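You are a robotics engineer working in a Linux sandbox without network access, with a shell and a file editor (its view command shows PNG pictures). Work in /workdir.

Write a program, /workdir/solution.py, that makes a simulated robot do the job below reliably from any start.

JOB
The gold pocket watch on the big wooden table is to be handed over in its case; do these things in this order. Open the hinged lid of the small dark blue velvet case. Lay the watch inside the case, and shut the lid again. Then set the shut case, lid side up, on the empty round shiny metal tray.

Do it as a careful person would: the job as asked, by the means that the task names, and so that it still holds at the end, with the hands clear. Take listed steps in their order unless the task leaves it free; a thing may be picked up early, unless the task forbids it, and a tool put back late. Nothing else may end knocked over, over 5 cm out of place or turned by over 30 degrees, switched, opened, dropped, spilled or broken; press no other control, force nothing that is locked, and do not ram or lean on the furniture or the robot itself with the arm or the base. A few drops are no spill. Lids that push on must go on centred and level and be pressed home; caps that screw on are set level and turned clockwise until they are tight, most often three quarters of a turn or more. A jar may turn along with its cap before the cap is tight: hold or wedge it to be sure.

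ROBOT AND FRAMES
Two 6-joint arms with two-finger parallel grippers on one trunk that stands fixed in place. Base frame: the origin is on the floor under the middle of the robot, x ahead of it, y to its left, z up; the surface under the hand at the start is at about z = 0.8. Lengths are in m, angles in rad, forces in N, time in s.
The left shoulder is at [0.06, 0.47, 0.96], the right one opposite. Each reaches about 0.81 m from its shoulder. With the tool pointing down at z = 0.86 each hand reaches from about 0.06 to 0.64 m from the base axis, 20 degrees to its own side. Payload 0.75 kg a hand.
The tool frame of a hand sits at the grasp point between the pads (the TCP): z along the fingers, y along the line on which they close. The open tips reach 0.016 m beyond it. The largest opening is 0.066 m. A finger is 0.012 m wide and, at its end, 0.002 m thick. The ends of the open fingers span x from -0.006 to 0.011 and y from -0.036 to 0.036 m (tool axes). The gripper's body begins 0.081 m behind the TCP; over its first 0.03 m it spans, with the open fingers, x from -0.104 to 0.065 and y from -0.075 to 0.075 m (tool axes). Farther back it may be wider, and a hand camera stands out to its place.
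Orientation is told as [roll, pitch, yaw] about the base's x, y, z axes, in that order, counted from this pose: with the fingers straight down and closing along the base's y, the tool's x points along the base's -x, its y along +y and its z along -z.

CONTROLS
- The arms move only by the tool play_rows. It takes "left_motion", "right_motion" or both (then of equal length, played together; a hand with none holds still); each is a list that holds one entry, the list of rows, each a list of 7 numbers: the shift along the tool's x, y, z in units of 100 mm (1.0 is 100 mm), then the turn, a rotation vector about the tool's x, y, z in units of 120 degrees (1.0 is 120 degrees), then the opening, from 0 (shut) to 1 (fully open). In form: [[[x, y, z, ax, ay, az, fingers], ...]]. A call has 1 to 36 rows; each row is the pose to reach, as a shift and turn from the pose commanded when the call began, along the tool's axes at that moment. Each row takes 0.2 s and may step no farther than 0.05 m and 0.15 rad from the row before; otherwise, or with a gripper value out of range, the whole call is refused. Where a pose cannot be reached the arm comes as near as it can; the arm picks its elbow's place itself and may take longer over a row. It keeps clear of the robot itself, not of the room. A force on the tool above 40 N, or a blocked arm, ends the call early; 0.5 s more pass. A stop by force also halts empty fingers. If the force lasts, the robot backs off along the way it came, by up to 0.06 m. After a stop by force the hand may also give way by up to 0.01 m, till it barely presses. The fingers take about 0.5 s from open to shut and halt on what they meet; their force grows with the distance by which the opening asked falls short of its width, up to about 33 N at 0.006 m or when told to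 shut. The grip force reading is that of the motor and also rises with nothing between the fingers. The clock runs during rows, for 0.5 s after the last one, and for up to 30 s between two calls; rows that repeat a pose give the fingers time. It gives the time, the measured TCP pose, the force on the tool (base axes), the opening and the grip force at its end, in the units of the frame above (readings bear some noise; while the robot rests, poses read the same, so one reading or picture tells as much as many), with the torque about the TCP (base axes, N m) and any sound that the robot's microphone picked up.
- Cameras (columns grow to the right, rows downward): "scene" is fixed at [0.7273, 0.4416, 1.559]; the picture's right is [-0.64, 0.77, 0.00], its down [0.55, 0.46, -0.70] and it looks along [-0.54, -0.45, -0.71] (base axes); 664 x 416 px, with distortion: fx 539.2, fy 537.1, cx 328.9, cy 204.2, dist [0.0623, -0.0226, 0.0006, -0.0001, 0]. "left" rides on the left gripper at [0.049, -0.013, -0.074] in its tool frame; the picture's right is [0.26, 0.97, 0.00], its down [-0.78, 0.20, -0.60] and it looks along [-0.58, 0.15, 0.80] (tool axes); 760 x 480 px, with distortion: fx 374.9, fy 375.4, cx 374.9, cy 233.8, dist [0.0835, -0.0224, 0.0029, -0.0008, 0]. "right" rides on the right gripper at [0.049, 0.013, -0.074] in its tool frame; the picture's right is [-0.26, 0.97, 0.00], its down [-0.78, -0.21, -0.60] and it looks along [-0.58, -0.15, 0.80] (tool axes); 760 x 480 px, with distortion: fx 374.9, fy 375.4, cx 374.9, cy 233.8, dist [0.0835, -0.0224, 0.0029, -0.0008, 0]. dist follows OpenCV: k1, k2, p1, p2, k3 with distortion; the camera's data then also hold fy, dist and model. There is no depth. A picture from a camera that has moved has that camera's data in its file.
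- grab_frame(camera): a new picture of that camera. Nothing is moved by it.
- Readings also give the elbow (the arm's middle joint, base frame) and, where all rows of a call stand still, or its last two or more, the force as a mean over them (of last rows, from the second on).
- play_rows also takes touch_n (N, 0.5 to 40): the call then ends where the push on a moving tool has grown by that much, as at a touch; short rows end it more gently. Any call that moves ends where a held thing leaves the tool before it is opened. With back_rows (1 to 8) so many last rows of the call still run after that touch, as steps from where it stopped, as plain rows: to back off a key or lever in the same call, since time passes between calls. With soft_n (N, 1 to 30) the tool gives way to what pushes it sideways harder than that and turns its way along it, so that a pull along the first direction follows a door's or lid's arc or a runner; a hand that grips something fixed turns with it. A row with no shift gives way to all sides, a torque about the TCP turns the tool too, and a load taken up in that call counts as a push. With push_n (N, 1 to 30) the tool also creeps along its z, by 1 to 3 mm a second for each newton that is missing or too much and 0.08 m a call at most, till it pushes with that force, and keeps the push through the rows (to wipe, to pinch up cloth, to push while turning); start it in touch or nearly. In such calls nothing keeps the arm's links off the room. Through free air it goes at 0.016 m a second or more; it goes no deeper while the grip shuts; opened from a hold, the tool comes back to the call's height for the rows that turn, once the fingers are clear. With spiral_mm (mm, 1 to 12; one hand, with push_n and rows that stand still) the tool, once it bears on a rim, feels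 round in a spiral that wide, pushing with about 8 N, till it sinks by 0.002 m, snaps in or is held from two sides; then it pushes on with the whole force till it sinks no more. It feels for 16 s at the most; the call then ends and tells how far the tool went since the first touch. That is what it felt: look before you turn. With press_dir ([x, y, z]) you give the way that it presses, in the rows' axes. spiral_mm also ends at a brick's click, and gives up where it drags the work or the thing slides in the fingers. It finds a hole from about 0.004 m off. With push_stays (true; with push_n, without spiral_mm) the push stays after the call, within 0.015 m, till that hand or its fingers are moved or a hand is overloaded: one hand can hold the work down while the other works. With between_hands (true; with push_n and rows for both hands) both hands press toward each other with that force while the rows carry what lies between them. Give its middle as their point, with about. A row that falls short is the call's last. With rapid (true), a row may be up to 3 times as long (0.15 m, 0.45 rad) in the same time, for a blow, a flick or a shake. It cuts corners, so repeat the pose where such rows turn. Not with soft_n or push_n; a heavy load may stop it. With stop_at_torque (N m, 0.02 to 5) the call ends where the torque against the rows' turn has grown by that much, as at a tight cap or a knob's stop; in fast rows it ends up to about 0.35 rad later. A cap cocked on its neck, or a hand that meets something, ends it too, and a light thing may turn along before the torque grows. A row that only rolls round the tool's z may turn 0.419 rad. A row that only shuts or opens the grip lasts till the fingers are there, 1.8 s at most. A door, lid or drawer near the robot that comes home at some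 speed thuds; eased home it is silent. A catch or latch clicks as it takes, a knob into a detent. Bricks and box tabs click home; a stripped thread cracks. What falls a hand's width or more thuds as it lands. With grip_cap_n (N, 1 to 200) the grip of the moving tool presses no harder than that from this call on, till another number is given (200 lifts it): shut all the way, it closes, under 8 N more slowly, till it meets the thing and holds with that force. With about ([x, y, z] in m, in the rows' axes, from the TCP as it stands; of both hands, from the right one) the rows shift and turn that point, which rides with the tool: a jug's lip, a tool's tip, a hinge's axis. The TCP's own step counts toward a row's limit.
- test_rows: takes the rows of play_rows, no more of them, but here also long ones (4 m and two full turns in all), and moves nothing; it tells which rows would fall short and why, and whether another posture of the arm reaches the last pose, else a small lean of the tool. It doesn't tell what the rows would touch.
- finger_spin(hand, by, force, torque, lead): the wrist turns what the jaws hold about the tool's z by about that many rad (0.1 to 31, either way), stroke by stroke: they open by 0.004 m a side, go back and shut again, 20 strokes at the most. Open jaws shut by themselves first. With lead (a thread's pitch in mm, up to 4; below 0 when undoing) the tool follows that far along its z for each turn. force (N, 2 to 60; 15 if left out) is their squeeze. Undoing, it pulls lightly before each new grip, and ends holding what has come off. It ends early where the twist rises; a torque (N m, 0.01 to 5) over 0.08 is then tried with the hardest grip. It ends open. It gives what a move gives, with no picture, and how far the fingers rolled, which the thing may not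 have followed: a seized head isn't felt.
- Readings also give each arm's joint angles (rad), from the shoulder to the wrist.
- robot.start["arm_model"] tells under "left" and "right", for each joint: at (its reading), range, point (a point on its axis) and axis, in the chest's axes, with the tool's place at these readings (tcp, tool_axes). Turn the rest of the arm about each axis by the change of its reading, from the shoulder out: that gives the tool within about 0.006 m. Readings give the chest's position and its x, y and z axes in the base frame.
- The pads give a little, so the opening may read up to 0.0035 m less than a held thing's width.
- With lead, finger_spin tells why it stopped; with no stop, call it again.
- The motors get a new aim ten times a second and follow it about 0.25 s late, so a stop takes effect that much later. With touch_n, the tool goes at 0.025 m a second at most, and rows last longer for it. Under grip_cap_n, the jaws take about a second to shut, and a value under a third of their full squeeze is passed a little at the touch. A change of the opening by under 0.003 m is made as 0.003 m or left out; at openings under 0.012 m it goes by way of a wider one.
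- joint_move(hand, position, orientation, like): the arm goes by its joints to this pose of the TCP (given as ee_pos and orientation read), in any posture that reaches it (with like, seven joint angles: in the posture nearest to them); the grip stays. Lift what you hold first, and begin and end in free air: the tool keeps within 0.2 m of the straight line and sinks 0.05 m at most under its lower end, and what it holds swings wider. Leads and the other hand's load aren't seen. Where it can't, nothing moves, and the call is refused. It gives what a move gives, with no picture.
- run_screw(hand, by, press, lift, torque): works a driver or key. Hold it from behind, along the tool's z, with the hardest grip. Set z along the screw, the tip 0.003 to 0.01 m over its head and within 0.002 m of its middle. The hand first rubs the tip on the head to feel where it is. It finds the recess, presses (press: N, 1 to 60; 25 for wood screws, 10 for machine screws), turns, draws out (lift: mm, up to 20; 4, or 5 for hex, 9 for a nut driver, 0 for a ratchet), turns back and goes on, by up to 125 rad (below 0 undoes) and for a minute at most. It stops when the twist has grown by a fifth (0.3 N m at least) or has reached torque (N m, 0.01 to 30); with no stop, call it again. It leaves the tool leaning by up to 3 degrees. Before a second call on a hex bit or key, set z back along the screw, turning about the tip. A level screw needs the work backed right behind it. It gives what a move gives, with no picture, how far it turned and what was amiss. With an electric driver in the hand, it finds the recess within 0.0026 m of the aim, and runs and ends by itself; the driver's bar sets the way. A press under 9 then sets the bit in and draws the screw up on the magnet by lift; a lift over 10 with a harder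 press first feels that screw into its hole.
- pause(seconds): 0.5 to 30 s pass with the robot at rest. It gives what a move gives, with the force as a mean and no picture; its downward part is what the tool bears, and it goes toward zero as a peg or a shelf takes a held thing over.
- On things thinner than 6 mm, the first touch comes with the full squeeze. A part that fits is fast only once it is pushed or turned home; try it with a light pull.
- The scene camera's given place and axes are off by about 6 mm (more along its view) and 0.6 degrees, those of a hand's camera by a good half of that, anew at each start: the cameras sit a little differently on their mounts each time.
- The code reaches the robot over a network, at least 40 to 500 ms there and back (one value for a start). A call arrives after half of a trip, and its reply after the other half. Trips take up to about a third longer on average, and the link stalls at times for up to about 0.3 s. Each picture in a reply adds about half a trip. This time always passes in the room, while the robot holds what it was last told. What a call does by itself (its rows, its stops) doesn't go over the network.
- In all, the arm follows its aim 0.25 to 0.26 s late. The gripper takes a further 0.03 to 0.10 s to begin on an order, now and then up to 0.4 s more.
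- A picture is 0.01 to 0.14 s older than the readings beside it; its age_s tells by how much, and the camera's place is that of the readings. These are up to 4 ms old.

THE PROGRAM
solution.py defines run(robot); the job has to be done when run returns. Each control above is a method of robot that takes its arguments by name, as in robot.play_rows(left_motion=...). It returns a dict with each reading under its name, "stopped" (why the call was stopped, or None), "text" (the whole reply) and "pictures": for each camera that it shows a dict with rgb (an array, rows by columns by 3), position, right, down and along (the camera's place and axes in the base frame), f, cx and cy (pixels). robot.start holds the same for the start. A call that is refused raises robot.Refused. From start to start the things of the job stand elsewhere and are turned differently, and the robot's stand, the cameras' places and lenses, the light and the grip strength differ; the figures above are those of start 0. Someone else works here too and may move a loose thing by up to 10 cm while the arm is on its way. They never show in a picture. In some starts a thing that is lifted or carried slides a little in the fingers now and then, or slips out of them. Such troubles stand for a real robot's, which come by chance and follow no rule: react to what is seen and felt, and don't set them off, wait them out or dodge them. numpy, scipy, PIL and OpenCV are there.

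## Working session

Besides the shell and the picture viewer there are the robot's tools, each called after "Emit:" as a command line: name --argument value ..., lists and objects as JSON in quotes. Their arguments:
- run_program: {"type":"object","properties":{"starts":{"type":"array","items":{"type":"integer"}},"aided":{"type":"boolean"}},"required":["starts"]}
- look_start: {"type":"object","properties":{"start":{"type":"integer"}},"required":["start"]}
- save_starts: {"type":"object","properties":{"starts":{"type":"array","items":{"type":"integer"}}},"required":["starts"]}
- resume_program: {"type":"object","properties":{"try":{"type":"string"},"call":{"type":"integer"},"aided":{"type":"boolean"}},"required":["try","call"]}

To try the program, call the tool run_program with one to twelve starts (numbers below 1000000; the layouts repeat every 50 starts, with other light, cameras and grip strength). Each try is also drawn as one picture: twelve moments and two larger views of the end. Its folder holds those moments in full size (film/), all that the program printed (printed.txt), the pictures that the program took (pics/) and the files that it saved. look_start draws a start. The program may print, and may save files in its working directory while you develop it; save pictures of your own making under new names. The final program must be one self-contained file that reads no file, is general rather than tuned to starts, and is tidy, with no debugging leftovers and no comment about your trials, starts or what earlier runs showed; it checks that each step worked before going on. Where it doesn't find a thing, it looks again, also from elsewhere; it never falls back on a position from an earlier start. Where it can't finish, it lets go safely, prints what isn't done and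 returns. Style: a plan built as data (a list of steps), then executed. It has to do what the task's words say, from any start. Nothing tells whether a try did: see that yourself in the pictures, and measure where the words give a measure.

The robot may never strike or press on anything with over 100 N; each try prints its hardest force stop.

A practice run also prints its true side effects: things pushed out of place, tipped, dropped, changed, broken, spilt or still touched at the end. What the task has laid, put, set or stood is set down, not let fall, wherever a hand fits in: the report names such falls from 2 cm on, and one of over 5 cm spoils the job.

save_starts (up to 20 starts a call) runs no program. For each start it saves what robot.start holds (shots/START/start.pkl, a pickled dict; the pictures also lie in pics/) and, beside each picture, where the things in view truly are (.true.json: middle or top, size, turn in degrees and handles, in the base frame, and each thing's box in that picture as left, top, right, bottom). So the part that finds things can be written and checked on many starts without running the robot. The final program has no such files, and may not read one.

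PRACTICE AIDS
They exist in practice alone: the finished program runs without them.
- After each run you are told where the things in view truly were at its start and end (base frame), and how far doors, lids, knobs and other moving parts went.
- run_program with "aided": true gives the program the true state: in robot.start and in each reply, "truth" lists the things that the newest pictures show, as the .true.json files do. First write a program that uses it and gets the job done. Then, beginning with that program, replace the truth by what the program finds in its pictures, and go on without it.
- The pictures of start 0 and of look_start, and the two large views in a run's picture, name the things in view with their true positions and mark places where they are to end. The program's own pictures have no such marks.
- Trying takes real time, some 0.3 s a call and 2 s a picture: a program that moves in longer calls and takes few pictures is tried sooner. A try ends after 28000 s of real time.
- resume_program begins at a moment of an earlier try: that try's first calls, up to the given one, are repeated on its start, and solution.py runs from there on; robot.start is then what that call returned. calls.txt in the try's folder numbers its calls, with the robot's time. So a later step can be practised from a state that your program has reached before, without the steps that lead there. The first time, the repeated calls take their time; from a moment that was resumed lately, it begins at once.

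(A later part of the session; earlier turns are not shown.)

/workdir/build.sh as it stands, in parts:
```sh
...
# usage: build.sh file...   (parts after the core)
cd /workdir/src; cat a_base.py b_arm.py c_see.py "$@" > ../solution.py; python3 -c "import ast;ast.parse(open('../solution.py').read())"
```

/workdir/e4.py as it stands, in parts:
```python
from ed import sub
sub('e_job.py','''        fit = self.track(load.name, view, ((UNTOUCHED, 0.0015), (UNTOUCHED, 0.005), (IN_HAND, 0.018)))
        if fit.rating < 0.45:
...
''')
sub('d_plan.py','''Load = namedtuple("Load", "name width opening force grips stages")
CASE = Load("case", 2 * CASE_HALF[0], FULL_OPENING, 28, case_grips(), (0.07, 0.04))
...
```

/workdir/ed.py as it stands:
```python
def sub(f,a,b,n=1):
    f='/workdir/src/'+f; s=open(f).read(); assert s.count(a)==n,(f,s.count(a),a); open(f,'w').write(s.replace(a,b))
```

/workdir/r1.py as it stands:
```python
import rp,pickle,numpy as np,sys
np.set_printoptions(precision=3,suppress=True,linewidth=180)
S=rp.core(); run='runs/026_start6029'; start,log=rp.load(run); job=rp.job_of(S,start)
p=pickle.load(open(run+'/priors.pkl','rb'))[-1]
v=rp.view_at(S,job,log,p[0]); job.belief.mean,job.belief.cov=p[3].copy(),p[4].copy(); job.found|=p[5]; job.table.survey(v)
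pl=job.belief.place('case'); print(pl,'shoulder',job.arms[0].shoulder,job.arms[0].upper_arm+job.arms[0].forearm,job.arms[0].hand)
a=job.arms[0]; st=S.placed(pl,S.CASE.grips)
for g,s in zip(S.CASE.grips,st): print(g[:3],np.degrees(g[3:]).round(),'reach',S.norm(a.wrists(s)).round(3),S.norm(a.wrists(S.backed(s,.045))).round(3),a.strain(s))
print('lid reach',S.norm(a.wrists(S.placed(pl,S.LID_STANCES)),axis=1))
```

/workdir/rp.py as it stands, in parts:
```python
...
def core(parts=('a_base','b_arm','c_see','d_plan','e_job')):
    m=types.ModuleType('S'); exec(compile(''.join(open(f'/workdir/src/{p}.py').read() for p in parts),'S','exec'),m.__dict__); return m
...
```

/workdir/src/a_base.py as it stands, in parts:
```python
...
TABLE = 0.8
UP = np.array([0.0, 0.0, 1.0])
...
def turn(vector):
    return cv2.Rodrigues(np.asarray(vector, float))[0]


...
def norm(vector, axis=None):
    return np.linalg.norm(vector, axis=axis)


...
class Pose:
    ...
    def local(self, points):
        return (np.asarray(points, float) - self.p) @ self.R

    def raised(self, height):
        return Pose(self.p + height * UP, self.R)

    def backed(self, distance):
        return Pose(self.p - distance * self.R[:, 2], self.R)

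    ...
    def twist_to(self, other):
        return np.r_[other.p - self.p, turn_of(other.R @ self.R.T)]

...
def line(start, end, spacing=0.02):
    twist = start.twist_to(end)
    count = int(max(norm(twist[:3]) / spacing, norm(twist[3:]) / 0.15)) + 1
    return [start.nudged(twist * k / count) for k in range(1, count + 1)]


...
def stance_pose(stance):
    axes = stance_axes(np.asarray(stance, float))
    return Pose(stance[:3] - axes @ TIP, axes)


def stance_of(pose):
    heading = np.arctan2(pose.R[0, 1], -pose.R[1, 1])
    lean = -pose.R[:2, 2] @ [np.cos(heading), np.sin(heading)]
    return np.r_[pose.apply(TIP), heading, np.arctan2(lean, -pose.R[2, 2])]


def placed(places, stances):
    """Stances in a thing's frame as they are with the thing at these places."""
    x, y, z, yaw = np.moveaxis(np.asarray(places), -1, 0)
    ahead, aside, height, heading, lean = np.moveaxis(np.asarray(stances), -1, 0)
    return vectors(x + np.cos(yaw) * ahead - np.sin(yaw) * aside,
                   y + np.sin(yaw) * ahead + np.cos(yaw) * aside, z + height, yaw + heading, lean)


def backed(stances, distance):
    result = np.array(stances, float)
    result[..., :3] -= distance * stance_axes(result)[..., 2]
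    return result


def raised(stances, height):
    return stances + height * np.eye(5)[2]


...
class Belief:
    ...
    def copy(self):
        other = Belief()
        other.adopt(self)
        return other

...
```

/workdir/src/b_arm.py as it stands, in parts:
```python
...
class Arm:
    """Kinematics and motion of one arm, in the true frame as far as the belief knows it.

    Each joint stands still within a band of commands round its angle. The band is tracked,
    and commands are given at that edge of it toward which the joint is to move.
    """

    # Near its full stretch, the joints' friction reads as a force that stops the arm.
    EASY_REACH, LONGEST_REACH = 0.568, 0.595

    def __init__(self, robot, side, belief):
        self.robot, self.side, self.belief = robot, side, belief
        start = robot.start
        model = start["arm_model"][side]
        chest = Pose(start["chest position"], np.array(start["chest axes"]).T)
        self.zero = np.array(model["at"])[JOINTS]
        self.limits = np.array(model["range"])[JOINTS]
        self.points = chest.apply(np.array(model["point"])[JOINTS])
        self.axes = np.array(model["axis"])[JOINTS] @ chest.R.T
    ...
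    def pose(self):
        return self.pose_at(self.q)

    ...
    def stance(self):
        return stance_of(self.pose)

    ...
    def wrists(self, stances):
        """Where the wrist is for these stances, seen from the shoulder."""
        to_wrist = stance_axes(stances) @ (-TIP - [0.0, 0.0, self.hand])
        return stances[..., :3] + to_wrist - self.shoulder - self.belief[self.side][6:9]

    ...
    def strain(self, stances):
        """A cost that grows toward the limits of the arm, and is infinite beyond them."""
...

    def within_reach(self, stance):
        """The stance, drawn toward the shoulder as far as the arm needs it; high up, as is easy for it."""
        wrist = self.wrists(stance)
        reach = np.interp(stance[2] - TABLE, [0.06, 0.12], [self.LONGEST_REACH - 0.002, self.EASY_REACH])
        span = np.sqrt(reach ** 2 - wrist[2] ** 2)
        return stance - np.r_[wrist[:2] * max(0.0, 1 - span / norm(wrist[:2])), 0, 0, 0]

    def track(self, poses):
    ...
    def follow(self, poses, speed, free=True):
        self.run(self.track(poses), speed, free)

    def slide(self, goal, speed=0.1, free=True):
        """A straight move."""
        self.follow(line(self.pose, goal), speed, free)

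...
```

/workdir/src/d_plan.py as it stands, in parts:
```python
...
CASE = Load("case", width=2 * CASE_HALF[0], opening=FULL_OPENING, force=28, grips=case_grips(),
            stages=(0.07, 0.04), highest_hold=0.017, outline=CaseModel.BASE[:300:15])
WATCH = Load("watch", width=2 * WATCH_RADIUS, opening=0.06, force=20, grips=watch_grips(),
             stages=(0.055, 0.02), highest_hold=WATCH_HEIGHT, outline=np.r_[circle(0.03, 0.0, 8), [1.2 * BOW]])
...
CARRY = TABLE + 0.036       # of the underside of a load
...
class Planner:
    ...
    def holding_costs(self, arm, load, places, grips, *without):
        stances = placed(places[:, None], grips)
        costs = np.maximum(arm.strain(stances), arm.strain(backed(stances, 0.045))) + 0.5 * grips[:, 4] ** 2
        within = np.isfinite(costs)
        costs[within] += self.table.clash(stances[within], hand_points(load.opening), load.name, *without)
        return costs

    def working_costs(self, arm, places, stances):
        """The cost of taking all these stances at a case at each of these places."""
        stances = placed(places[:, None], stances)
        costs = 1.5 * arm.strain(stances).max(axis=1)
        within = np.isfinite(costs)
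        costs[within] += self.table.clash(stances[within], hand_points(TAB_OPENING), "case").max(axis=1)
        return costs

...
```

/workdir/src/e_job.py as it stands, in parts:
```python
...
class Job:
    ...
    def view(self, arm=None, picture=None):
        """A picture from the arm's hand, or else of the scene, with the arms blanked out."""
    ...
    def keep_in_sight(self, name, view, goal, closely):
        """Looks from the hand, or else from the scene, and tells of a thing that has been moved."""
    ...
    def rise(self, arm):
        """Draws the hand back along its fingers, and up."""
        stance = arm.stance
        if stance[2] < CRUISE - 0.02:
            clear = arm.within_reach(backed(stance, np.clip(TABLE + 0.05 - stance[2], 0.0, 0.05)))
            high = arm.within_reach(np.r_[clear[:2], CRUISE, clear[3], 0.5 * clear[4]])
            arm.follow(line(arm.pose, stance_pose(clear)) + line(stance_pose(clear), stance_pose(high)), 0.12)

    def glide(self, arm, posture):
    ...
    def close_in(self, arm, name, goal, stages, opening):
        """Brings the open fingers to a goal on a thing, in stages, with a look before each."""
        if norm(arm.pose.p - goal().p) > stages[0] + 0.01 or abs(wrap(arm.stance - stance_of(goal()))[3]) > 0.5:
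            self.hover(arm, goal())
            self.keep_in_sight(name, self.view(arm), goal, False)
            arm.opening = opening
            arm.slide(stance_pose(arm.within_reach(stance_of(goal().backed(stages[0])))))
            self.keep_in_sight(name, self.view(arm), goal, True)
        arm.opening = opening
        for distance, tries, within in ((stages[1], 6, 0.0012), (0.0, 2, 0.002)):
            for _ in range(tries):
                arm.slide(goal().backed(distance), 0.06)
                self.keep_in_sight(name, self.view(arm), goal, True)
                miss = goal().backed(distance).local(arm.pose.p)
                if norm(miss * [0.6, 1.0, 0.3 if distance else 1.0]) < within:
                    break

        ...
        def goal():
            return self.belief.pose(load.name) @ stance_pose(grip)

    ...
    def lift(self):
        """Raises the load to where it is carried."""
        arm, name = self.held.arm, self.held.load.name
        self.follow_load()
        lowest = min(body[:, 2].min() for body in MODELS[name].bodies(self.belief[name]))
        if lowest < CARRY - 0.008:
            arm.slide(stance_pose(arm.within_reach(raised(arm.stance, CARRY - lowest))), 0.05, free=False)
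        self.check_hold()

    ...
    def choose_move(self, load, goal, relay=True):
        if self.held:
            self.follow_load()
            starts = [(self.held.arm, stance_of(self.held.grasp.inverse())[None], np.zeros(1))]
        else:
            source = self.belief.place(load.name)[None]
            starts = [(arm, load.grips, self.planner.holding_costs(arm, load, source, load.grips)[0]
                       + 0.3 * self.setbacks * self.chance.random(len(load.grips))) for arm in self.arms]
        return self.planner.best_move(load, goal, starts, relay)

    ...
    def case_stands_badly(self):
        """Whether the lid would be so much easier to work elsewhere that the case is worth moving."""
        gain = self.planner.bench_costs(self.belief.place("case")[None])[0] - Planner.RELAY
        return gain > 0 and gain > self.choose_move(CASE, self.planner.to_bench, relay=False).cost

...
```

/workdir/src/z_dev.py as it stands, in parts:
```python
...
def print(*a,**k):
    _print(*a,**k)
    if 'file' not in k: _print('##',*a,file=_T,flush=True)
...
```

```bash
cd /workdir && cat > r4.py <<'E'
import glob,json,pickle,numpy as np,rp
np.set_printoptions(precision=3,suppress=True,linewidth=180)
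S=rp.core(); rng=np.random.default_rng(1)
L=[]
for n in range(40):
    f=glob.glob(f'shots/{n}/**/*scene*.true.json',recursive=True)
    t=json.load(open(f[0])); t=t if isinstance(t,list) else t.get('things',t)
    T={x['name']:x for x in t}; L.append(T)
job=S.Job(rp.Rob(pickle.load(open('shots/0/start.pkl','rb'))))
def need(load,grips,places):
    best=np.full(len(places),9.)
    for a in job.arms:
        st=S.placed(places[:,None],grips)
        r=np.maximum(S.norm(a.wrists(st),axis=-1),S.norm(a.wrists(S.backed(st,.045)),axis=-1))
        old=a.LONGEST_REACH; a.LONGEST_REACH=2
        ok=np.isfinite(a.strain(st))|(r>0.6); a.LONGEST_REACH=old
        best=np.minimum(best,np.where(ok,r,9).min(axis=1))
    return best
def more_case(aways):
    grips=[]
    for end in (-1,1):
        for away in np.radians(aways):
            grips.append([0.0,end*0.017,0.005+0.005*np.sin(away),end*np.pi/2,away])
    return np.r_[S.CASE.grips,grips]
for nm,load,sets in (('velvet jewel case',S.CASE,[S.CASE.grips,more_case([45])]),('pocket watch',S.WATCH,[S.WATCH.grips])):
    P=np.array([T[nm]['centre'] for T in L if nm in T]); N=6000
    for moved in (0,1):
        p=P[rng.integers(len(P),size=N)].copy(); p[:,2]=.8
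        p[:,:2]+=rng.normal(0,0.012,(N,2))
        if moved:
            a=rng.uniform(0,6.283,N); d=rng.uniform(.05,.1,N); p[:,0]+=d*np.cos(a); p[:,1]+=d*np.sin(a)
        pl=np.c_[p,rng.uniform(-3.14,3.14,N)]
        for g in sets:
            b=need(load,g,pl); print(nm,'moved' if moved else 'still',len(g),[f'{x}: {100*(b>x).mean():.1f}%' for x in (.575,.595,.615,.635,.655)])
print(np.sort([np.hypot(T['velvet jewel case']['centre'][0]-.06,T['velvet jewel case']['centre'][1]+.47) for T in L]))
E
python3 r4.py
```

```text
velvet jewel case still 14 ['0.575: 0.6%', '0.595: 0.1%', '0.615: 0.0%', '0.635: 0.0%', '0.655: 0.0%']
velvet jewel case still 16 ['0.575: 0.6%', '0.595: 0.1%', '0.615: 0.0%', '0.635: 0.0%', '0.655: 0.0%']
velvet jewel case moved 14 ['0.575: 1.5%', '0.595: 0.7%', '0.615: 0.3%', '0.635: 0.1%', '0.655: 0.1%']
velvet jewel case moved 16 ['0.575: 1.1%', '0.595: 0.5%', '0.615: 0.2%', '0.635: 0.1%', '0.655: 0.0%']
pocket watch still 30 ['0.575: 0.0%', '0.595: 0.0%', '0.615: 0.0%', '0.635: 0.0%', '0.655: 0.0%']
pocket watch moved 30 ['0.575: 0.9%', '0.595: 0.3%', '0.615: 0.0%', '0.635: 0.0%', '0.655: 0.0%']
[0.371 0.374 0.382 0.383 0.383 0.389 0.396 0.398 0.4   0.4   0.403 0.407 0.409 0.413 0.416 0.418 0.419 0.42  0.421 0.423 0.425 0.425 0.432 0.442 0.459 0.46  0.464 0.467 0.484
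 0.487 0.494 0.506 0.507 0.508 0.534 0.537 0.543 0.556 0.58  0.581]
```

```bash
cd /workdir && cp -r src old/src_026 && python3 - <<'E'
from ed import sub
sub('b_arm.py','''    EASY_REACH, LONGEST_REACH = 0.568, 0.595
''','''    EASY_REACH, LONGEST_REACH = 0.568, 0.595
    MOST_EASING = 0.1
''')
sub('b_arm.py','''    def within_reach(self, stance):
        """The stance, drawn toward the shoulder as far as the arm needs it; high up, as is easy for it."""
        wrist = self.wrists(stance)
        reach = np.interp(stance[2] - TABLE, [0.06, 0.12], [self.LONGEST_REACH - 0.002, self.EASY_REACH])
        span = np.sqrt(reach ** 2 - wrist[2] ** 2)
        return stance - np.r_[wrist[:2] * max(0.0, 1 - span / norm(wrist[:2])), 0, 0, 0]
''','''    def within_reach(self, stance, longest=LONGEST_REACH - 0.002):
        """The stance, drawn toward the shoulder as far as the arm needs it; high up, as is easy for it."""
        wrist = self.wrists(stance)
        reach = np.interp(stance[2] - TABLE, [0.06, 0.12], [longest, self.EASY_REACH])
        span = np.sqrt(reach ** 2 - wrist[2] ** 2)
        return stance - np.r_[wrist[:2] * max(0.0, 1 - span / norm(wrist[:2])), 0, 0, 0]

    def eased(self, pose):
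        """The pose, leant a little toward the shoulder if the arm is near its full stretch there."""
        wrist = pose.backed(self.hand).p - self.shoulder - self.belief[self.side][6:9]
        angle = np.clip((norm(wrist) - self.LONGEST_REACH) / self.hand + self.MOST_EASING, 0.0, self.MOST_EASING)
        axes = turn(angle * np.cross(wrist, UP) / norm(wrist[:2])) @ pose.R
        return Pose(pose.p, axes).raised(abs(axes[2, 1] - pose.R[2, 1]) * self.width / 2)
''')
sub('d_plan.py','''    def working_costs(self, arm, places, stances):''','''    def picking_costs(self, arm, load):
        """The cost of each grip on a thing where it lies. One just out of reach is still to be had, eased."""
        place = self.belief.place(load.name)
        toward = arm.shoulder[:2] - place[:2]
        nearer = place + np.r_[arm.MOST_EASING * arm.hand * toward / norm(toward), 0, 0]
        plain, eased = self.holding_costs(arm, load, np.array([place, nearer]), load.grips)
        return np.where(np.isfinite(plain), plain, eased + 5)

    def working_costs(self, arm, places, stances):''')
sub('e_job.py','''            source = self.belief.place(load.name)[None]
            starts = [(arm, load.grips, self.planner.holding_costs(arm, load, source, load.grips)[0]
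''','''            starts = [(arm, load.grips, self.planner.picking_costs(arm, load)
''')
sub('e_job.py','''            arm.slide(stance_pose(arm.within_reach(stance_of(goal().backed(stages[0])))))
''','''            arm.slide(arm.eased(stance_pose(arm.within_reach(stance_of(goal().backed(stages[0]))))))
''')
sub('e_job.py','''                arm.slide(goal().backed(distance), 0.06)
                self.keep_in_sight(name, self.view(arm), goal, True)
                miss = goal().backed(distance).local(arm.pose.p)
''','''                arm.slide(arm.eased(goal().backed(distance)), 0.06)
                self.keep_in_sight(name, self.view(arm), goal, True)
                miss = arm.eased(goal().backed(distance)).local(arm.pose.p)
''')
sub('e_job.py','''            arm.slide(stance_pose(arm.within_reach(raised(arm.stance, CARRY - lowest))), 0.05, free=False)
''','''            lifted = arm.within_reach(raised(arm.stance, CARRY - lowest), arm.EASY_REACH)
            arm.slide(stance_pose(lifted), 0.05, free=False)
''')
sub('e_job.py','''            arm.follow(line(arm.pose, stance_pose(clear)) + line(stance_pose(clear), stance_pose(high)), 0.12)
''','''            corner = arm.eased(stance_pose(clear))
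            arm.follow(line(arm.pose, corner) + line(corner, stance_pose(high)), 0.12)
''')
E
cat >> r1.py <<'E'
m=job.choose_move(S.CASE,job.planner.to_bench,False); print(m.cost,m.arm.side,m.grip,m.place, job.case_stands_badly())
g=job.belief.pose('case')@S.stance_pose(m.grip)
for d in (0,.04):
    e=m.arm.eased(g.backed(d)); print(g.backed(d).twist_to(e),S.norm(e.backed(m.arm.hand).p-m.arm.shoulder))
E
python3 r1.py | tail -4; ./build.sh d_plan.py e_job.py z_dev.py
```

```text
lid reach [0.457 0.447 0.662 0.678 0.49  0.483 0.717 0.733]
7.754413726946392 right [ 0.     0.021  0.005 -1.571 -0.   ] [ 0.48  -0.2    0.8    5.236] True
[ 0.     0.     0.003  0.047 -0.07  -0.   ] 0.5753597412074518
[ 0.     0.     0.003  0.056 -0.083 -0.   ] 0.5779980252802632
```

Emit:
run_program --starts '[6029,7029,8029,7015]' --aided true

```text
start 6029: the program ran to its end; ended at 265 s after 151 calls; force stops 0; side effects: none; picture: runs/027_start6029/film.png
truly, at the start (base frame, m): jewel case lid middle [0.53, -0.128, 0.829], turned to -0.0 degrees (shut 0.0, open 100.0); pocket watch middle [0.362, -0.128, 0.806], turned -80.0 degrees; jewel case inside top [0.53, -0.128, 0.806], turned -56.0 degrees; velvet jewel case middle [0.53, -0.128, 0.811], turned -56.0 degrees; tarnished salver middle [0.397, 0.243, 0.808], turned 35.0 degrees; napkin ring middle [0.37, -0.4, 0.813], turned 90.0 degrees; leather coaster middle [0.625, -0.31, 0.803], turned 90.0 degrees; leather coaster middle [0.625, -0.21, 0.803], turned 90.0 degrees; leather coaster middle [0.625, -0.41, 0.803], turned 90.0 degrees; walnut middle [0.644, -0.051, 0.82], turned 50.0 degrees; walnut middle [0.644, -0.009, 0.82], turned -45.0 degrees; juice glass middle [0.65, 0.13,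 0.843], turned 90.0 degrees; walnut middle [0.68, -0.072, 0.82], turned 102.0 degrees
truly, at the end (base frame, m): jewel case lid middle [0.396, 0.242, 0.833], turned to -0.0 degrees (shut 0.0, open 100.0); jewel case inside top [0.396, 0.242, 0.81], turned -104.0 degrees; velvet jewel case middle [0.396, 0.242, 0.815], turned -104.0 degrees; tarnished salver middle [0.397, 0.243, 0.808], turned 35.0 degrees; napkin ring middle [0.37, -0.4, 0.813], turned 90.0 degrees; lighter trigger middle [0.615, -0.592, 0.823], slid to -0.0 (shut 0.0, open 0.005); candle lighter middle [0.615, -0.62, 0.81], turned -90.0 degrees; leather coaster middle [0.625, -0.41, 0.803], turned 90.0 degrees
truly, parts that move: jewel case lid turns from 0 (shut) to 100 (open) degrees: -0 at the start, -0 to 99 on the way, -0 at the end; lighter trigger slides from 0 (shut) to 5 (open) mm: -0 at the start, -0 to -0 on the way, -0 at the end
open the lid: the case does not show where it was
Done: the watch is in its shut case on the tray.
calls 151 t 264 real 728 near (0.06, 'nut dish')

start 7029: the program ran to its end; ended at 220 s after 169 calls; force stops 0; side effects: none; picture: runs/027_start7029/film.png
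truly, at the start (base frame, m): jewel case lid middle [0.53, -0.128, 0.829], turned to -0.0 degrees (shut 0.0, open 100.0); pocket watch middle [0.362, -0.128, 0.806], turned -80.0 degrees; jewel case inside top [0.53, -0.128, 0.806], turned -56.0 degrees; velvet jewel case middle [0.53, -0.128, 0.811], turned -56.0 degrees; tarnished salver middle [0.397, 0.243, 0.808], turned 35.0 degrees; napkin ring middle [0.37, -0.4, 0.813], turned 90.0 degrees; leather coaster middle [0.625, -0.21, 0.803], turned 90.0 degrees; leather coaster middle [0.625, -0.31, 0.803], turned 90.0 degrees; juice glass middle [0.65, 0.13, 0.843], turned 90.0 degrees; walnut middle [0.644, -0.051, 0.82], turned 50.0 degrees; walnut middle [0.644, -0.009, 0.82], turned -45.0 degrees; walnut middle [0.68, -0.072, 0.82], turned 102.0 degrees; leather coaster middle [0.625, -0.41, 0.803], turned 90.0 degrees; walnut middle [0.68, 0.012, 0.82], turned -78.0 degrees; nut dish middle [0.68, -0.03, 0.81], turned 90.0 degrees; walnut middle [0.716, -0.051, 0.82], turned 135.0 degrees
truly, at the end (base frame, m): jewel case lid middle [0.398, 0.242, 0.833], turned to -0.0 degrees (shut 0.0, open 100.0); jewel case inside top [0.398, 0.242, 0.81], turned -90.0 degrees; velvet jewel case middle [0.398, 0.242, 0.815], turned -90.0 degrees; tarnished salver middle [0.397, 0.243, 0.808], turned 35.0 degrees; napkin ring middle [0.37, -0.4, 0.813], turned 90.0 degrees; lighter trigger middle [0.615, -0.592, 0.823], slid to -0.0 (shut 0.0, open 0.005); candle lighter middle [0.615, -0.62, 0.81], turned -90.0 degrees; leather coaster middle [0.625, -0.41, 0.803], turned 90.0 degrees
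truly, parts that move: jewel case lid turns from 0 (shut) to 100 (open) degrees: -0 at the start, -0 to 99.6 on the way, -0 at the end; lighter trigger slides from 0 (shut) to 5 (open) mm: -0 at the start, -0 to -0 on the way, -0 at the end
Done: the watch is in its shut case on the tray.
calls 169 t 220 real 629 near (0.048, 'leather coaster')

start 8029: the program ran to its end; ended at 238 s after 169 calls; force stops 0; side effects: none; picture: runs/027_start8029/film.png
truly, at the start (base frame, m): jewel case lid middle [0.53, -0.128, 0.829], turned to -0.0 degrees (shut 0.0, open 100.0); pocket watch middle [0.362, -0.128, 0.806], turned -80.0 degrees; jewel case inside top [0.53, -0.128, 0.806], turned -56.0 degrees; velvet jewel case middle [0.53, -0.128, 0.811], turned -56.0 degrees; tarnished salver middle [0.397, 0.243, 0.808], turned 35.0 degrees; napkin ring middle [0.37, -0.4, 0.813], turned 90.0 degrees; leather coaster middle [0.625, -0.21, 0.803], turned 90.0 degrees; juice glass middle [0.65, 0.13, 0.843], turned 90.0 degrees; leather coaster middle [0.625, -0.31, 0.803], turned 90.0 degrees; walnut middle [0.644, -0.009, 0.82], turned -45.0 degrees
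truly, at the end (base frame, m): jewel case lid middle [0.397, 0.243, 0.833], turned to -0.0 degrees (shut 0.0, open 100.0); jewel case inside top [0.397, 0.243, 0.81], turned -150.0 degrees; velvet jewel case middle [0.397, 0.243, 0.815], turned -150.0 degrees; tarnished salver middle [0.397, 0.243, 0.808], turned 35.0 degrees; napkin ring middle [0.37, -0.4, 0.813], turned 90.0 degrees; lighter trigger middle [0.615, -0.592, 0.823], slid to -0.0 (shut 0.0, open 0.005); candle lighter middle [0.615, -0.62, 0.81], turned -90.0 degrees; leather coaster middle [0.625, -0.41, 0.803], turned 90.0 degrees
truly, parts that move: jewel case lid turns from 0 (shut) to 100 (open) degrees: -0 at the start, -0 to 97.2 on the way, -0 at the end; lighter trigger slides from 0 (shut) to 5 (open) mm: -0 at the start, -0 to -0 on the way, -0 at the end
Done: the watch is in its shut case on the tray.
calls 169 t 238 real 689 near (0.05, 'leather coaster')

start 7015: the program ran to its end; ended at 297 s after 172 calls; force stops 0; side effects: none; picture: runs/027_start7015/film.png
truly, at the start (base frame, m): jewel case lid middle [0.538, -0.142, 0.829], turned to -0.0 degrees (shut 0.0, open 100.0); pocket watch middle [0.416, -0.185, 0.806], turned -116.0 degrees; jewel case inside top [0.538, -0.142, 0.806], turned 83.0 degrees; velvet jewel case middle [0.538, -0.142, 0.811], turned 83.0 degrees; tarnished salver middle [0.432, 0.217, 0.808], turned -49.0 degrees; napkin ring middle [0.37, -0.45, 0.813], turned 90.0 degrees; leather coaster middle [0.625, -0.26, 0.803], turned 90.0 degrees; walnut middle [0.644, -0.101, 0.82], turned 50.0 degrees; leather coaster middle [0.625, -0.36, 0.803], turned 90.0 degrees; walnut middle [0.644, -0.059, 0.82], turned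 -45.0 degrees; walnut middle [0.68, -0.122, 0.82], turned 102.0 degrees; nut dish middle [0.68, -0.08, 0.81], turned 90.0 degrees; walnut middle [0.68, -0.038, 0.82], turned -78.0 degrees; walnut middle [0.716, -0.101, 0.82], turned 135.0 degrees; leather coaster middle [0.625, -0.46, 0.803], turned 90.0 degrees; walnut middle [0.716, -0.059, 0.82], turned -130.0 degrees
truly, at the end (base frame, m): jewel case lid middle [0.435, 0.215, 0.833], turned to -0.0 degrees (shut 0.0, open 100.0); jewel case inside top [0.435, 0.215, 0.81], turned 90.0 degrees; velvet jewel case middle [0.435, 0.215, 0.815], turned 90.0 degrees; tarnished salver middle [0.432, 0.217, 0.808], turned -49.0 degrees; napkin ring middle [0.37, -0.45, 0.813], turned 90.0 degrees; leather coaster middle [0.625, -0.46, 0.803], turned 90.0 degrees; leather coaster middle [0.625, -0.36, 0.803], turned 90.0 degrees; lighter trigger middle [0.615, -0.642, 0.823], slid to -0.0 (shut 0.0, open 0.005); candle lighter middle [0.615, -0.67, 0.81], turned -90.0 degrees
truly, parts that move: jewel case lid turns from 0 (shut) to 100 (open) degrees: -0 at the start, -0 to 97 on the way, -0 at the end; lighter trigger slides from 0 (shut) to 5 (open) mm: -0 at the start, -0 to -0 on the way, -0 at the end
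Done: the watch is in its shut case on the tray.
calls 172 t 296 real 821 near (0.046, 'nut dish')
```

```bash
cd /workdir; cut -c1-200 runs/027_start6029/trace.txt | sed -n 10,75p
```

```text
  7    10 look scene True 0.88/1.00/0.0 0.88/1.00/0.0 0.88/1.00/0.0 watch [369.6 -120.4 800.0] tilt[0.0 -0.0] yaw[13.3] ERR[7.6 7.6 -0.0] [3.3] ttilt 0
  7    10 look scene True 1.00/1.00/0.1 tray [405.9 249.1 800.0] tilt[0.0 -0.0] yaw[-0.4] ERR[8.9 6.1 -0.0] ttilt 0
  7    10 find_tab 
  7    10 move case cost 7.9 right grip[0.0 21.1 5.0][-90.0 -0.0] to[480.0 -200.0 800.0][300.0] final True (0.3s)
  7    10 move case cost 7.9 right grip[0.0 21.1 5.0][-90.0 -0.0] to[480.0 -200.0 800.0][300.0] final True (0.3s)
  7    10 pick case right 
  7    10  close_in right case   
  7    10   hover right 
  8    16    > right [506.9 -165.7 918.6][123.7 -0.1] miss[0.3 0.5 -1.3] q[-0.5 1.0 2.5 2.7 -5.7 -3.2] F[-22.7 -16.1  -5.5]
  9    16   look right True 0.34/0.39/0.3 0.96/0.39/0.8 case [535.2 -122.6 800.0] tilt[0.0 0.0] yaw[-146.4] lid[0.0] ERR[5.2 5.4 0.0] [-0.4] ttilt 0 tlid -0.0
 10    19   > right [535.1 -148.2 876.6][123.5 -0.1] miss[0.1 -0.1 -0.4] q[-0.9 2.2 -2.8 1.7 2.1 0.5] F[-19.3 -12.3  -1. ]
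 11    19   look right True 1.00/0.49/2.3 case [535.0 -128.4 800.0] tilt[0.0 0.0] yaw[-146.5] lid[-0.0] ERR[5.0 -0.4 0.0] [-0.5] ttilt 0 tlid -0.0
 12    22   > right [547.0 -145.6 847.4][123.4 0.1] miss[-0.6 -0.2 -0.3] q[1.1 -0.9 2.5 -2.3 0.7 4.0] F[2.3 1.8 4.2]
 13    22   look right False 0.00/0.50/0.0 0.00/0.50/0.0 0.00/0.50/0.0 case [535.0 -128.4 800.0] tilt[0.0 0.0] yaw[-146.5] lid[-0.0] ERR[18.0 -75.4 0.0] [-3.5] ttilt 0 tlid -0.0
## open the lid: the case does not show where it was
 13    22 recover 
 14    25  > right [511.3 -169.8 920.2][123.4 -0.2] miss[-0.0 -0.8 0.2] q[-2.8 -1.9 2.7 4.2 -0.3 -3.0] F[19.  11.8 -0.3]
 15    28 > right [286.9 -474.6 1046.3][179.2 1.6] miss[0.1 0.1 0.6] q[2.4 -1.0 -1.2 -2.1 0.4 2.6] F[9.7 0.9 5.4]
 16    28 look scene True 1.00/1.00/0.1 1.00/1.00/0.2 1.00/1.00/0.3 0.50/1.00/0.5 0.87/1.00/1.9 case [522.1 -53.3 800.0] tilt[0.0 0.0] yaw[-142.8] lid[-0.0] ERR[5.1 -0.3 0.0] [0.2] ttilt 0 tlid -0.0
 16    28 look scene True 0.88/1.00/0.0 0.88/1.00/0.0 0.88/1.00/0.0 watch [367.9 -127.9 800.0] tilt[0.0 -0.0] yaw[9.5] ERR[5.9 0.1 0.0] [-0.5] ttilt 0
 16    28 look scene True 1.00/1.00/0.0 tray [405.0 242.1 800.0] tilt[0.0 -0.0] yaw[-0.5] ERR[8.0 -0.9 -0.0] ttilt 0
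 16    28 find_tab 
 16    28 move case cost 5.2 left grip[0.0 -17.0 7.9][-90.0 36.0] to[360.0 -40.0 800.0][140.0] final True (0.2s)
 16    28 move case cost 5.3 left grip[0.0 -17.0 7.9][-90.0 36.0] to[360.0 -40.0 800.0][140.0] final True (0.2s)
 16    28 pick case left 
 16    28  close_in left case   
 16    28   hover left 
 17    34    > left [462.5 25.7 918.9][127.1 36.0] miss[0.0 0.7 -1.0] q[-1.7 0.1 3.2 5.0 -2.1 -8.7] F[-10.   11.8   0.8]
 18    34   look left True 0.23/0.90/1.0 1.00/0.75/1.0 case [522.6 -54.8 800.0] tilt[0.0 0.0] yaw[-142.4] lid[-0.0] ERR[5.6 -1.8 0.0] [0.6] ttilt 0 tlid -0.0
 19    37   > left [479.9 -1.4 877.3][127.6 36.0] miss[-1.3 -0.4 -0.7] q[2.2 -1.4 5.3 -1.3 -4.8 3.9] F[-13.7  15.7  -0.3]
 20    37   look left True 1.00/1.00/0.6 case [522.5 -55.0 800.0] tilt[0.0 0.0] yaw[-142.4] lid[-0.0] ERR[5.5 -2.0 0.0] [0.6] ttilt 0 tlid -0.0
 21    40   > left [493.4 -19.1 847.1][127.6 36.0] miss[-0.9 -0.5 -0.9] q[1.3 0.1 3.3 2.1 -3.9 0.1] F[-15.6  17.8   0.5]
 22    40   look left True 0.91/1.00/0.6 case [522.3 -55.0 800.0] tilt[0.0 0.0] yaw[-142.3] lid[0.0] ERR[5.3 -2.0 0.0] [0.7] ttilt 0 tlid -0.0
 23    43   > left [510.8 -40.8 807.3][127.7 36.0] miss[-1.1 0.7 -0.7] q[0.1 -4.6 11.7 3.1 -7.4 -0.2] F[-18.1  19.8   2.2]
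 24    43   look left True 0.93/0.78/1.1 case [522.3 -55.2 800.0] tilt[0.0 0.0] yaw[-142.5] lid[0.0] ERR[5.3 -2.2 0.0] [0.5] ttilt 0 tlid -0.0
 25    45  grip (0.0, 28) -> 59.5 f 27.0
 26    45  check left  0.95/0.78/0.2 case [522.6 -55.0 800.8] tilt[0.2 0.1] yaw[-142.5] lid[0.0] ERR[5.6 -2.0 -0.2] [0.5] ttilt 0 tlid -0.0 grip[0.3 -17.9 6.9][-89.8 36.1] w59.5
 26    45 lift 
 27    48  > left [510.2 -40.1 837.8][127.6 35.3] miss[-1.2 0.7 -5.3] q[0.7 6.3 2.5 -0.9 0.1 -2.0] F[ -0.2   1.1 -10.4]
 28    48  check left  0.96/0.78/0.1 case [521.2 -54.2 830.7] tilt[0.9 0.3] yaw[-142.8] lid[0.0] ERR[5.3 -2.4 -0.3] [0.2] ttilt 1 tlid -0.0 grip[0.3 -18.0 6.8][-89.7 36.2] w59.5
 28    48 move case cost 4.1 left grip[0.3 -18.0 6.8][-89.7 36.2] to[360.0 -40.0 800.0][140.0] final True (0.1s)
 28    48 carry  
 29    53  > left [371.2 -25.8 841.3][50.1 35.7] miss[0.0 0.2 -1.6] q[2.0 4.7 -6.9 -9.1 3.9 3.9] F[-19.5  20.7  -0.1]
 29    53 set_down  
 30    53  check left  0.84/0.78/0.1 0.84/0.78/0.1 0.84/0.78/0.1 case [359.9 -39.6 834.3] tilt[0.4 -0.5] yaw[139.9] lid[0.0] ERR[2.8 -1.7 -1.7] [-0.1] ttilt 0 tlid -0.0 grip[0.2 -17.9 6.8][-89.8 36.3]
 31    56  > left [370.6 -24.7 815.8][50.1 36.1] miss[-0.7 1.3 -3.0] q[0.2 2.9 3.3 -3.6 0.6 -1.7] F[-2.5  3.3  3.2]
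 32    56  check left  0.66/0.78/0.1 0.66/0.78/0.1 0.66/0.78/0.1 0.20/0.80/1.1 0.10/0.85/0.8 case [359.0 -38.4 809.0] tilt[0.2 0.4] yaw[139.6] lid[0.0] ERR[3.1 -1.5 -1.0] [-0.4] ttilt 1 tlid -0.0 grip
 33    59  > left [370.2 -26.1 806.6][50.3 36.0] miss[-1.1 0.0 0.9] q[0.9 -2.0 1.4 0.7 3.2 0.1] F[-7.2  8.6  5.9]
 34    59  check left  0.69/0.78/0.2 0.69/0.78/0.2 0.69/0.78/0.1 0.20/0.81/1.1 0.10/0.83/0.9 case [358.8 -40.0 799.9] tilt[0.1 0.2] yaw[140.0] lid[0.0] ERR[2.9 -1.0 -1.1] [-0.0] ttilt 1 tlid -0.0 grip
 34    59  let_go 
 35    62   grip (0.066,) -> 66.1 f 0.0
 36    64   > left [387.8 -5.8 844.7][49.7 35.9] miss[0.8 -0.1 1.6] q[-0.7 5.1 -16.2 -3.7 13.9 -3.6] F[-2.4  1.6 -8.1]
 37    64   look left True 0.91/1.00/1.1 case [358.6 -40.5 800.0] tilt[0.0 -0.0] yaw[139.8] lid[0.0] ERR[2.6 -1.5 0.0] [-0.2] ttilt 0 tlid -0.0
 37    64 swing_lid 
 37    64  close_in right case   
 37    64   hover right 
 38    68    > left [373.9 12.5 921.7][49.0 18.2] miss[-0.6 -0.4 1.6] q[2.0 -0.5 -4.8 -1.9 4.9 -1.4] F[-0.2  1.4 -8.5]
 39    73    > left [290.2 469.3 1048.8][178.1 2.8] miss[-0.8 0.9 1.3] q[0.4 -0.2 -4.4 -5.0 7.9 1.7] F[11.5 -0.6  5.4]
 40    77    > right [330.0 -14.3 919.5][139.8 0.1] miss[-0.7 2.3 0.1] q[3.7 4.9 -8.8 -0.6 1.6 4.0] F[-13.1 -21.6  -4.9]
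 41    77   look right True 0.98/1.00/1.2 case [358.7 -39.5 800.0] tilt[0.0 -0.0] yaw[139.6] lid[0.0] ERR[2.7 -0.5 0.0] [-0.4] ttilt 0 tlid -0.0
 42    80   > right [310.8 0.2 869.6][139.4 28.1] miss[-0.6 -0.7 -0.6] q[1.1 -0.5 3.8 -1.3 0.9 5.0] F[ -9.1 -28.5  -1.9]
 43    80   look right True 0.99/0.75/1.4 case [359.2 -39.8 800.0] tilt[0.0 -0.0] yaw[139.8] lid[0.0] ERR[3.2 -0.8 0.0] [-0.2] ttilt 0 tlid -0.0
 44    83   > right [324.1 -9.4 842.5][139.8 27.8] miss[0.5 0.2 1.6] q[-1.8 -1.1 -4.3 2.8 3.4 -5.1] F[10.4 27.  -2.3]
 45    83   look right True 1.00/0.69/1.0 case [359.2 -39.8 800.1] tilt[0.1 0.0] yaw[139.8] lid[0.0] ERR[3.2 -0.8 0.1] [-0.2] ttilt 0 tlid -0.0
 46    86   > right [332.1 -16.3 821.8][139.7 28.0] miss[0.7 -0.1 0.3] q[-0.6 -1.1 1.5 -2.0 -2.3 2.9] F[1.4 5.7 4.9]
 47    86   look right True 1.00/0.61/1.5 case [359.5 -39.9 800.1] tilt[0.1 0.0] yaw[139.7] lid[0.0] ERR[3.5 -0.9 0.1] [-0.3] ttilt 0 tlid -0.0
```

View /workdir/runs/027_start6029/film.png

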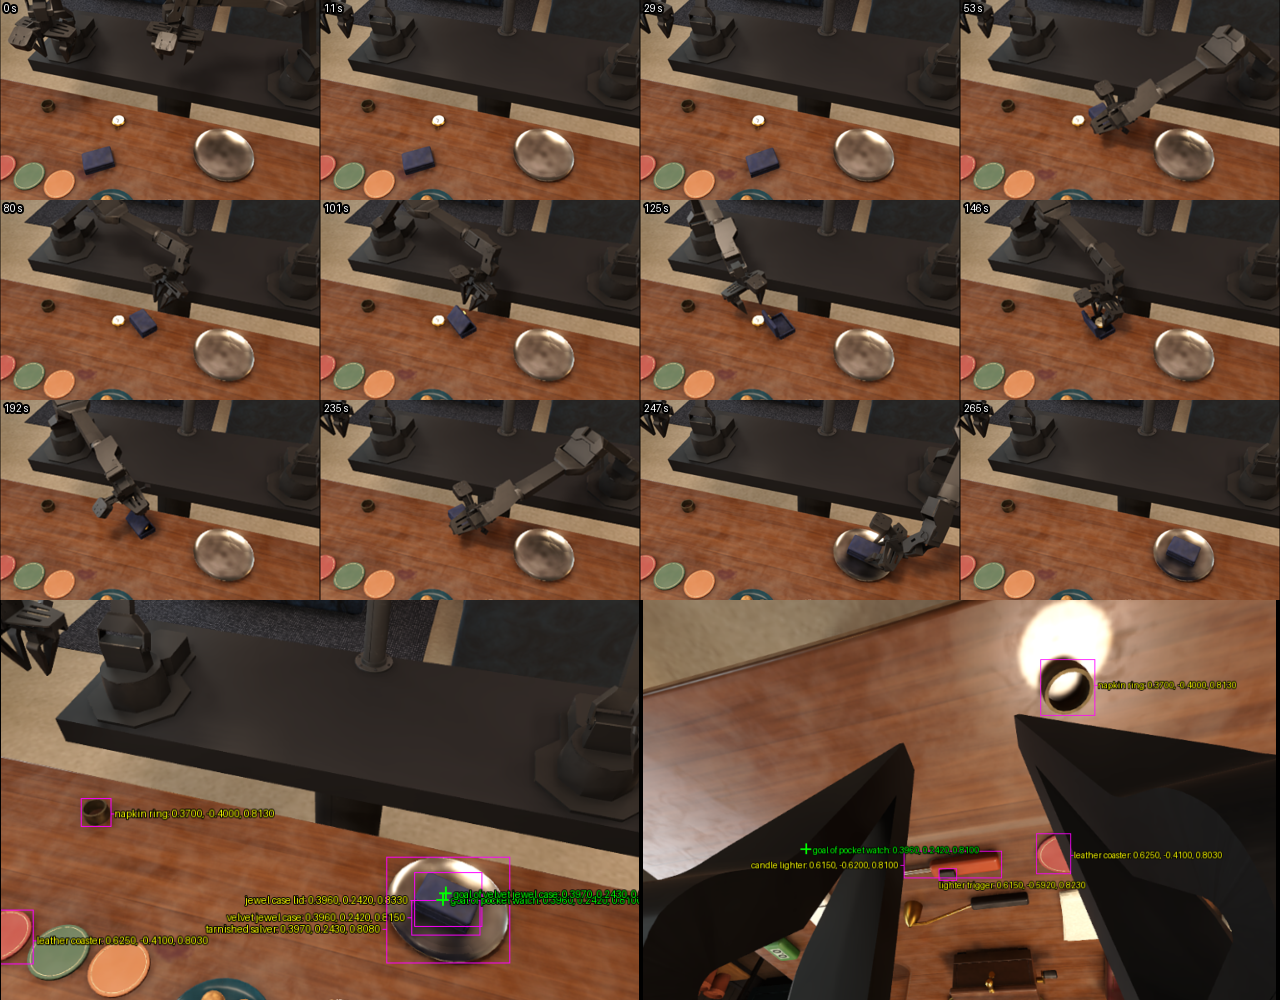

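```bash
cd /workdir && for s in 7029 8029 7015; do echo == $s; cut -c1-215 runs/027_start$s/trace.txt | awk '$1>=8 && $1<=21' | grep -v -e close_in -e hover; done
```

```text
== 7029
  8    16    > right [506.0 -164.4 919.5][-56.3 0.2] miss[-0.1 1.0 -0.5] q[0.8 0.2 1.3 2.2 -3.6 -0.6] F[-22.5 -15.1  -4.5]
  9    16   look right True 0.99/1.00/1.7 case [527.0 -127.7 800.0] tilt[0.0 0.0] yaw[-146.1] lid[-0.0] ERR[-3.0 0.3 0.0] [-0.1] ttilt 0 tlid -0.0
 10    18   > right [533.6 -153.5 875.8][-56.3 -0.2] miss[-0.6 -1.7 -1.2] q[-0.6 -1.0 5.6 -3.9 1.2 3.0] F[-22.6 -15.   -1.6]
 11    18   look right True 0.99/1.00/1.5 case [527.7 -129.8 800.0] tilt[0.0 0.0] yaw[-146.2] lid[-0.0] ERR[-2.3 -1.8 0.0] [-0.2] ttilt 0 tlid -0.0
 12    20   > right [544.3 -148.6 848.2][-56.3 0.0] miss[2.4 0.4 1.0] q[-1.9 4.3 -11.0 0.7 0.3 0.1] F[-3.6 -1.4  3.6]
 13    20   look right True 0.99/1.00/0.9 case [527.6 -130.2 800.0] tilt[0.0 0.0] yaw[-146.2] lid[-0.0] ERR[-2.4 -2.2 0.0] [-0.2] ttilt 0 tlid -0.0
 14    22   > right [541.2 -148.2 847.7][-56.0 -0.1] miss[-0.6 1.3 0.5] q[2.9 -4.5 7.0 -1.2 -7.3 -0.7] F[28.2 17.4 -0.7]
 15    22   look right True 0.99/1.00/0.5 case [527.7 -130.1 800.0] tilt[0.0 0.0] yaw[-146.2] lid[-0.0] ERR[-2.3 -2.2 0.0] [-0.2] ttilt 0 tlid -0.0
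 16    24   > right [541.5 -150.1 805.4][-56.4 0.2] miss[0.1 -0.4 -0.8] q[-1.5 -0.9 4.4 2.5 -4.4 0.8] F[-24.1 -14.6   2. ]
 17    24   look right True 0.99/0.85/0.6 case [527.8 -130.1 800.0] tilt[0.0 0.0] yaw[-146.2] lid[0.0] ERR[-2.2 -2.1 0.0] [-0.2] ttilt 0 tlid -0.0
 18    26  grip (0.0, 28) -> 59.8 f 21.9
 19    26  check right  0.99/0.83/0.3 case [529.3 -129.1 799.9] tilt[0.2 -0.1] yaw[-146.2] lid[0.0] ERR[-1.8 -2.2 -0.1] [-0.2] ttilt 0 tlid -0.0 grip[0.1 24.4 5.1][89.5 0.1] w59.8
 19    26 lift 
 20    28  > right [523.7 -163.1 838.0][-56.7 0.2] miss[-1.1 -1.8 -3.2] q[-1.2 2.6 6.1 -1.0 0.2 -1.2] F[15.9  9.3 -5.6]
 21    28  check right  1.00/0.83/0.1 case [510.1 -143.0 832.9] tilt[-1.2 2.2] yaw[-146.2] lid[0.0] ERR[-1.5 -1.7 -0.1] [-0.2] ttilt 3 tlid -0.0 grip[0.1 24.3 5.2][89.5 -0.0] w59.8
 21    28 move case cost 0.4 right grip[0.1 24.3 5.2][89.5 -0.0] to[480.0 -200.0 800.0][120.0] final True (0.1s)
 21    28 carry  
== 8029
  8    16    > right [513.2 -173.6 920.3][-57.1 12.0] miss[1.2 0.6 0.3] q[-0.0 3.1 -6.6 0.0 -0.1 2.4] F[-24.1 -13.4  -4.3]
  9    16   look right True 0.91/0.95/2.1 case [526.0 -125.2 800.0] tilt[0.0 0.0] yaw[-146.8] lid[-0.0] ERR[-4.0 2.8 0.0] [-0.8] ttilt 0 tlid -0.0
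 10    18   > right [538.3 -158.3 877.3][-56.7 11.7] miss[-0.6 -1.0 -0.7] q[-0.2 0.3 1.2 -2.6 3.7 0.0] F[-25.5 -12.3  -1.5]
 11    18   look right True 0.97/0.90/1.8 case [528.3 -127.2 800.0] tilt[0.0 0.0] yaw[-146.7] lid[-0.0] ERR[-1.7 0.8 0.0] [-0.7] ttilt 0 tlid -0.0
 12    21   > right [545.3 -150.9 847.6][-56.7 11.7] miss[0.7 -0.9 -0.8] q[-2.0 2.2 -1.6 0.1 0.5 -1.1] F[-22.7 -11.5   0. ]
 13    21   look right True 0.96/0.96/0.8 case [527.9 -127.6 800.0] tilt[0.0 0.0] yaw[-146.6] lid[-0.0] ERR[-2.1 0.4 0.0] [-0.6] ttilt 0 tlid -0.0
 14    23   > right [538.1 -143.2 804.3][-56.6 12.1] miss[-0.9 0.3 -3.0] q[0.4 4.1 2.5 2.9 -2.9 -0.4] F[-11.3  -7.    2.2]
 15    23   look right True 0.98/0.86/0.4 case [528.0 -127.5 800.0] tilt[0.0 0.0] yaw[-146.6] lid[-0.0] ERR[-2.0 0.5 0.0] [-0.6] ttilt 0 tlid -0.0
 16    25   > right [538.2 -144.0 807.5][-56.5 11.9] miss[-0.9 -0.5 0.2] q[0.5 2.6 -6.1 -1.9 11.0 2.6] F[-3.3 -1.9 -7.9]
 17    25   look right True 0.95/0.87/0.8 case [528.1 -127.7 800.0] tilt[0.0 0.0] yaw[-146.6] lid[-0.0] ERR[-1.9 0.3 0.0] [-0.6] ttilt 0 tlid -0.0
 18    27  grip (0.0, 28) -> 59.7 f 25.2
 19    27  check right  0.94/0.86/0.4 case [529.6 -127.5 801.0] tilt[0.0 -0.4] yaw[-146.5] lid[-0.0] ERR[-1.5 0.5 0.0] [-0.5] ttilt 0 tlid -0.0 grip[0.2 19.6 8.3][89.8 11.8] w59.7
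 19    27 lift 
 20    30  > right [520.9 -154.9 842.0][-56.8 11.4] miss[-1.0 -0.4 -2.7] q[1.2 -1.8 12.2 -2.5 -9.8 2.0] F[13.5  6.8 -6.9]
 21    30  check right  0.98/0.86/0.1 case [510.2 -138.7 833.6] tilt[-1.4 1.5] yaw[-146.7] lid[-0.0] ERR[-1.5 -0.4 -0.4] [-0.7] ttilt 2 tlid -0.0 grip[0.2 19.5 8.3][89.8 11.8] w59.7
 21    30 move case cost 0.5 right grip[0.2 19.5 8.3][89.8 11.8] to[480.0 -180.0 800.0][120.0] final True (0.1s)
 21    30 carry  
== 7015
  8    18  > right [467.1 -118.7 909.5][171.8 25.7] miss[0.3 -0.0 -0.6] q[-0.9 2.0 -2.0 1.9 0.9 -1.6] F[-12.  -14.9  -1. ]
  9    18  look right True 0.08/1.00/0.8 0.94/1.00/2.0 case [536.2 -132.2 800.0] tilt[0.0 -0.0] yaw[-7.5] lid[0.0] ERR[-1.8 9.8 -0.0] [-0.5] ttilt 0 tlid -0.0
  9    18 move case cost 1.3 right grip[0.0 -19.4 6.0][-90.0 12.0] to[380.0 -80.0 800.0][320.0] final True (0.2s)
  9    18 move case cost 1.3 right grip[0.0 -19.4 6.0][-90.0 12.0] to[380.0 -80.0 800.0][320.0] final True (0.2s)
  9    18 pick case right 
 10    23    > right [529.5 -174.5 918.7][-97.9 11.9] miss[-0.8 0.7 -1.2] q[3.1 0.3 3.0 -3.7 -1.8 8.8] F[-23.3 -11.3  -3.7]
 11    23   look right True 1.00/0.85/1.1 case [535.5 -131.3 800.0] tilt[0.0 -0.0] yaw[-7.4] lid[0.0] ERR[-2.5 10.7 -0.0] [-0.4] ttilt 0 tlid -0.0
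 12    26   > right [530.4 -166.1 874.4][-97.4 11.8] miss[-0.6 -0.8 -1.5] q[0.4 -1.0 6.5 -3.1 -3.8 -0.2] F[-0.8 -1.8  3.7]
 13    26   look right True 1.00/0.99/0.5 case [535.4 -131.0 800.0] tilt[0.0 -0.0] yaw[-7.4] lid[0.0] ERR[-2.6 11.0 -0.0] [-0.4] ttilt 0 tlid -0.0
 14    29   > right [531.8 -158.0 845.9][-97.2 11.8] miss[0.1 0.7 -0.1] q[1.6 4.0 -7.6 -2.3 6.2 0.7] F[1.1 0.1 5.2]
 15    29   look right True 1.00/1.00/0.5 case [535.4 -130.9 800.0] tilt[-0.0 -0.0] yaw[-7.4] lid[0.0] ERR[-2.6 11.1 -0.0] [-0.4] ttilt 0 tlid -0.0
 16    33   > right [532.3 -150.3 805.0][-97.6 11.6] miss[-0.6 -0.1 -1.0] q[2.0 3.5 -4.3 -6.0 6.0 7.6] F[-4.8 -2.7  3.4]
 17    33   look right True 0.91/0.87/0.7 case [535.6 -130.7 800.0] tilt[-0.0 -0.0] yaw[-7.4] lid[-0.0] ERR[-2.4 11.3 -0.0] [-0.4] ttilt 0 tlid -0.0
 18    35  grip (0.0, 28) -> 59.7 f 23.6
 19    35  check right  0.90/0.84/0.1 case [535.8 -130.5 799.9] tilt[0.0 0.0] yaw[-7.5] lid[-0.0] ERR[-2.2 11.5 -0.1] [-0.5] ttilt 0 tlid -0.0 grip[-0.2 -19.2 5.0][-90.1 11.9] w59.7
 19    35 lift 
 20    38  > right [531.9 -150.3 838.0][-97.5 11.6] miss[-1.1 -0.8 -3.0] q[1.2 1.7 6.4 -3.8 -3.3 -0.2] F[ 1.3  0.8 -9.5]
 21    38  check right  0.91/0.84/0.1 case [534.6 -131.3 832.9] tilt[-0.3 0.1] yaw[-7.4] lid[-0.0] ERR[-2.4 11.7 -0.1] [-0.4] ttilt 0 tlid -0.0 grip[-0.2 -19.2 5.0][-90.1 11.9] w59.7
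 21    38 move case cost 1.2 right grip[-0.2 -19.2 5.0][-90.1 11.9] to[380.0 -80.0 800.0][320.0] final True (0.1s)
 21    38 carry  
```

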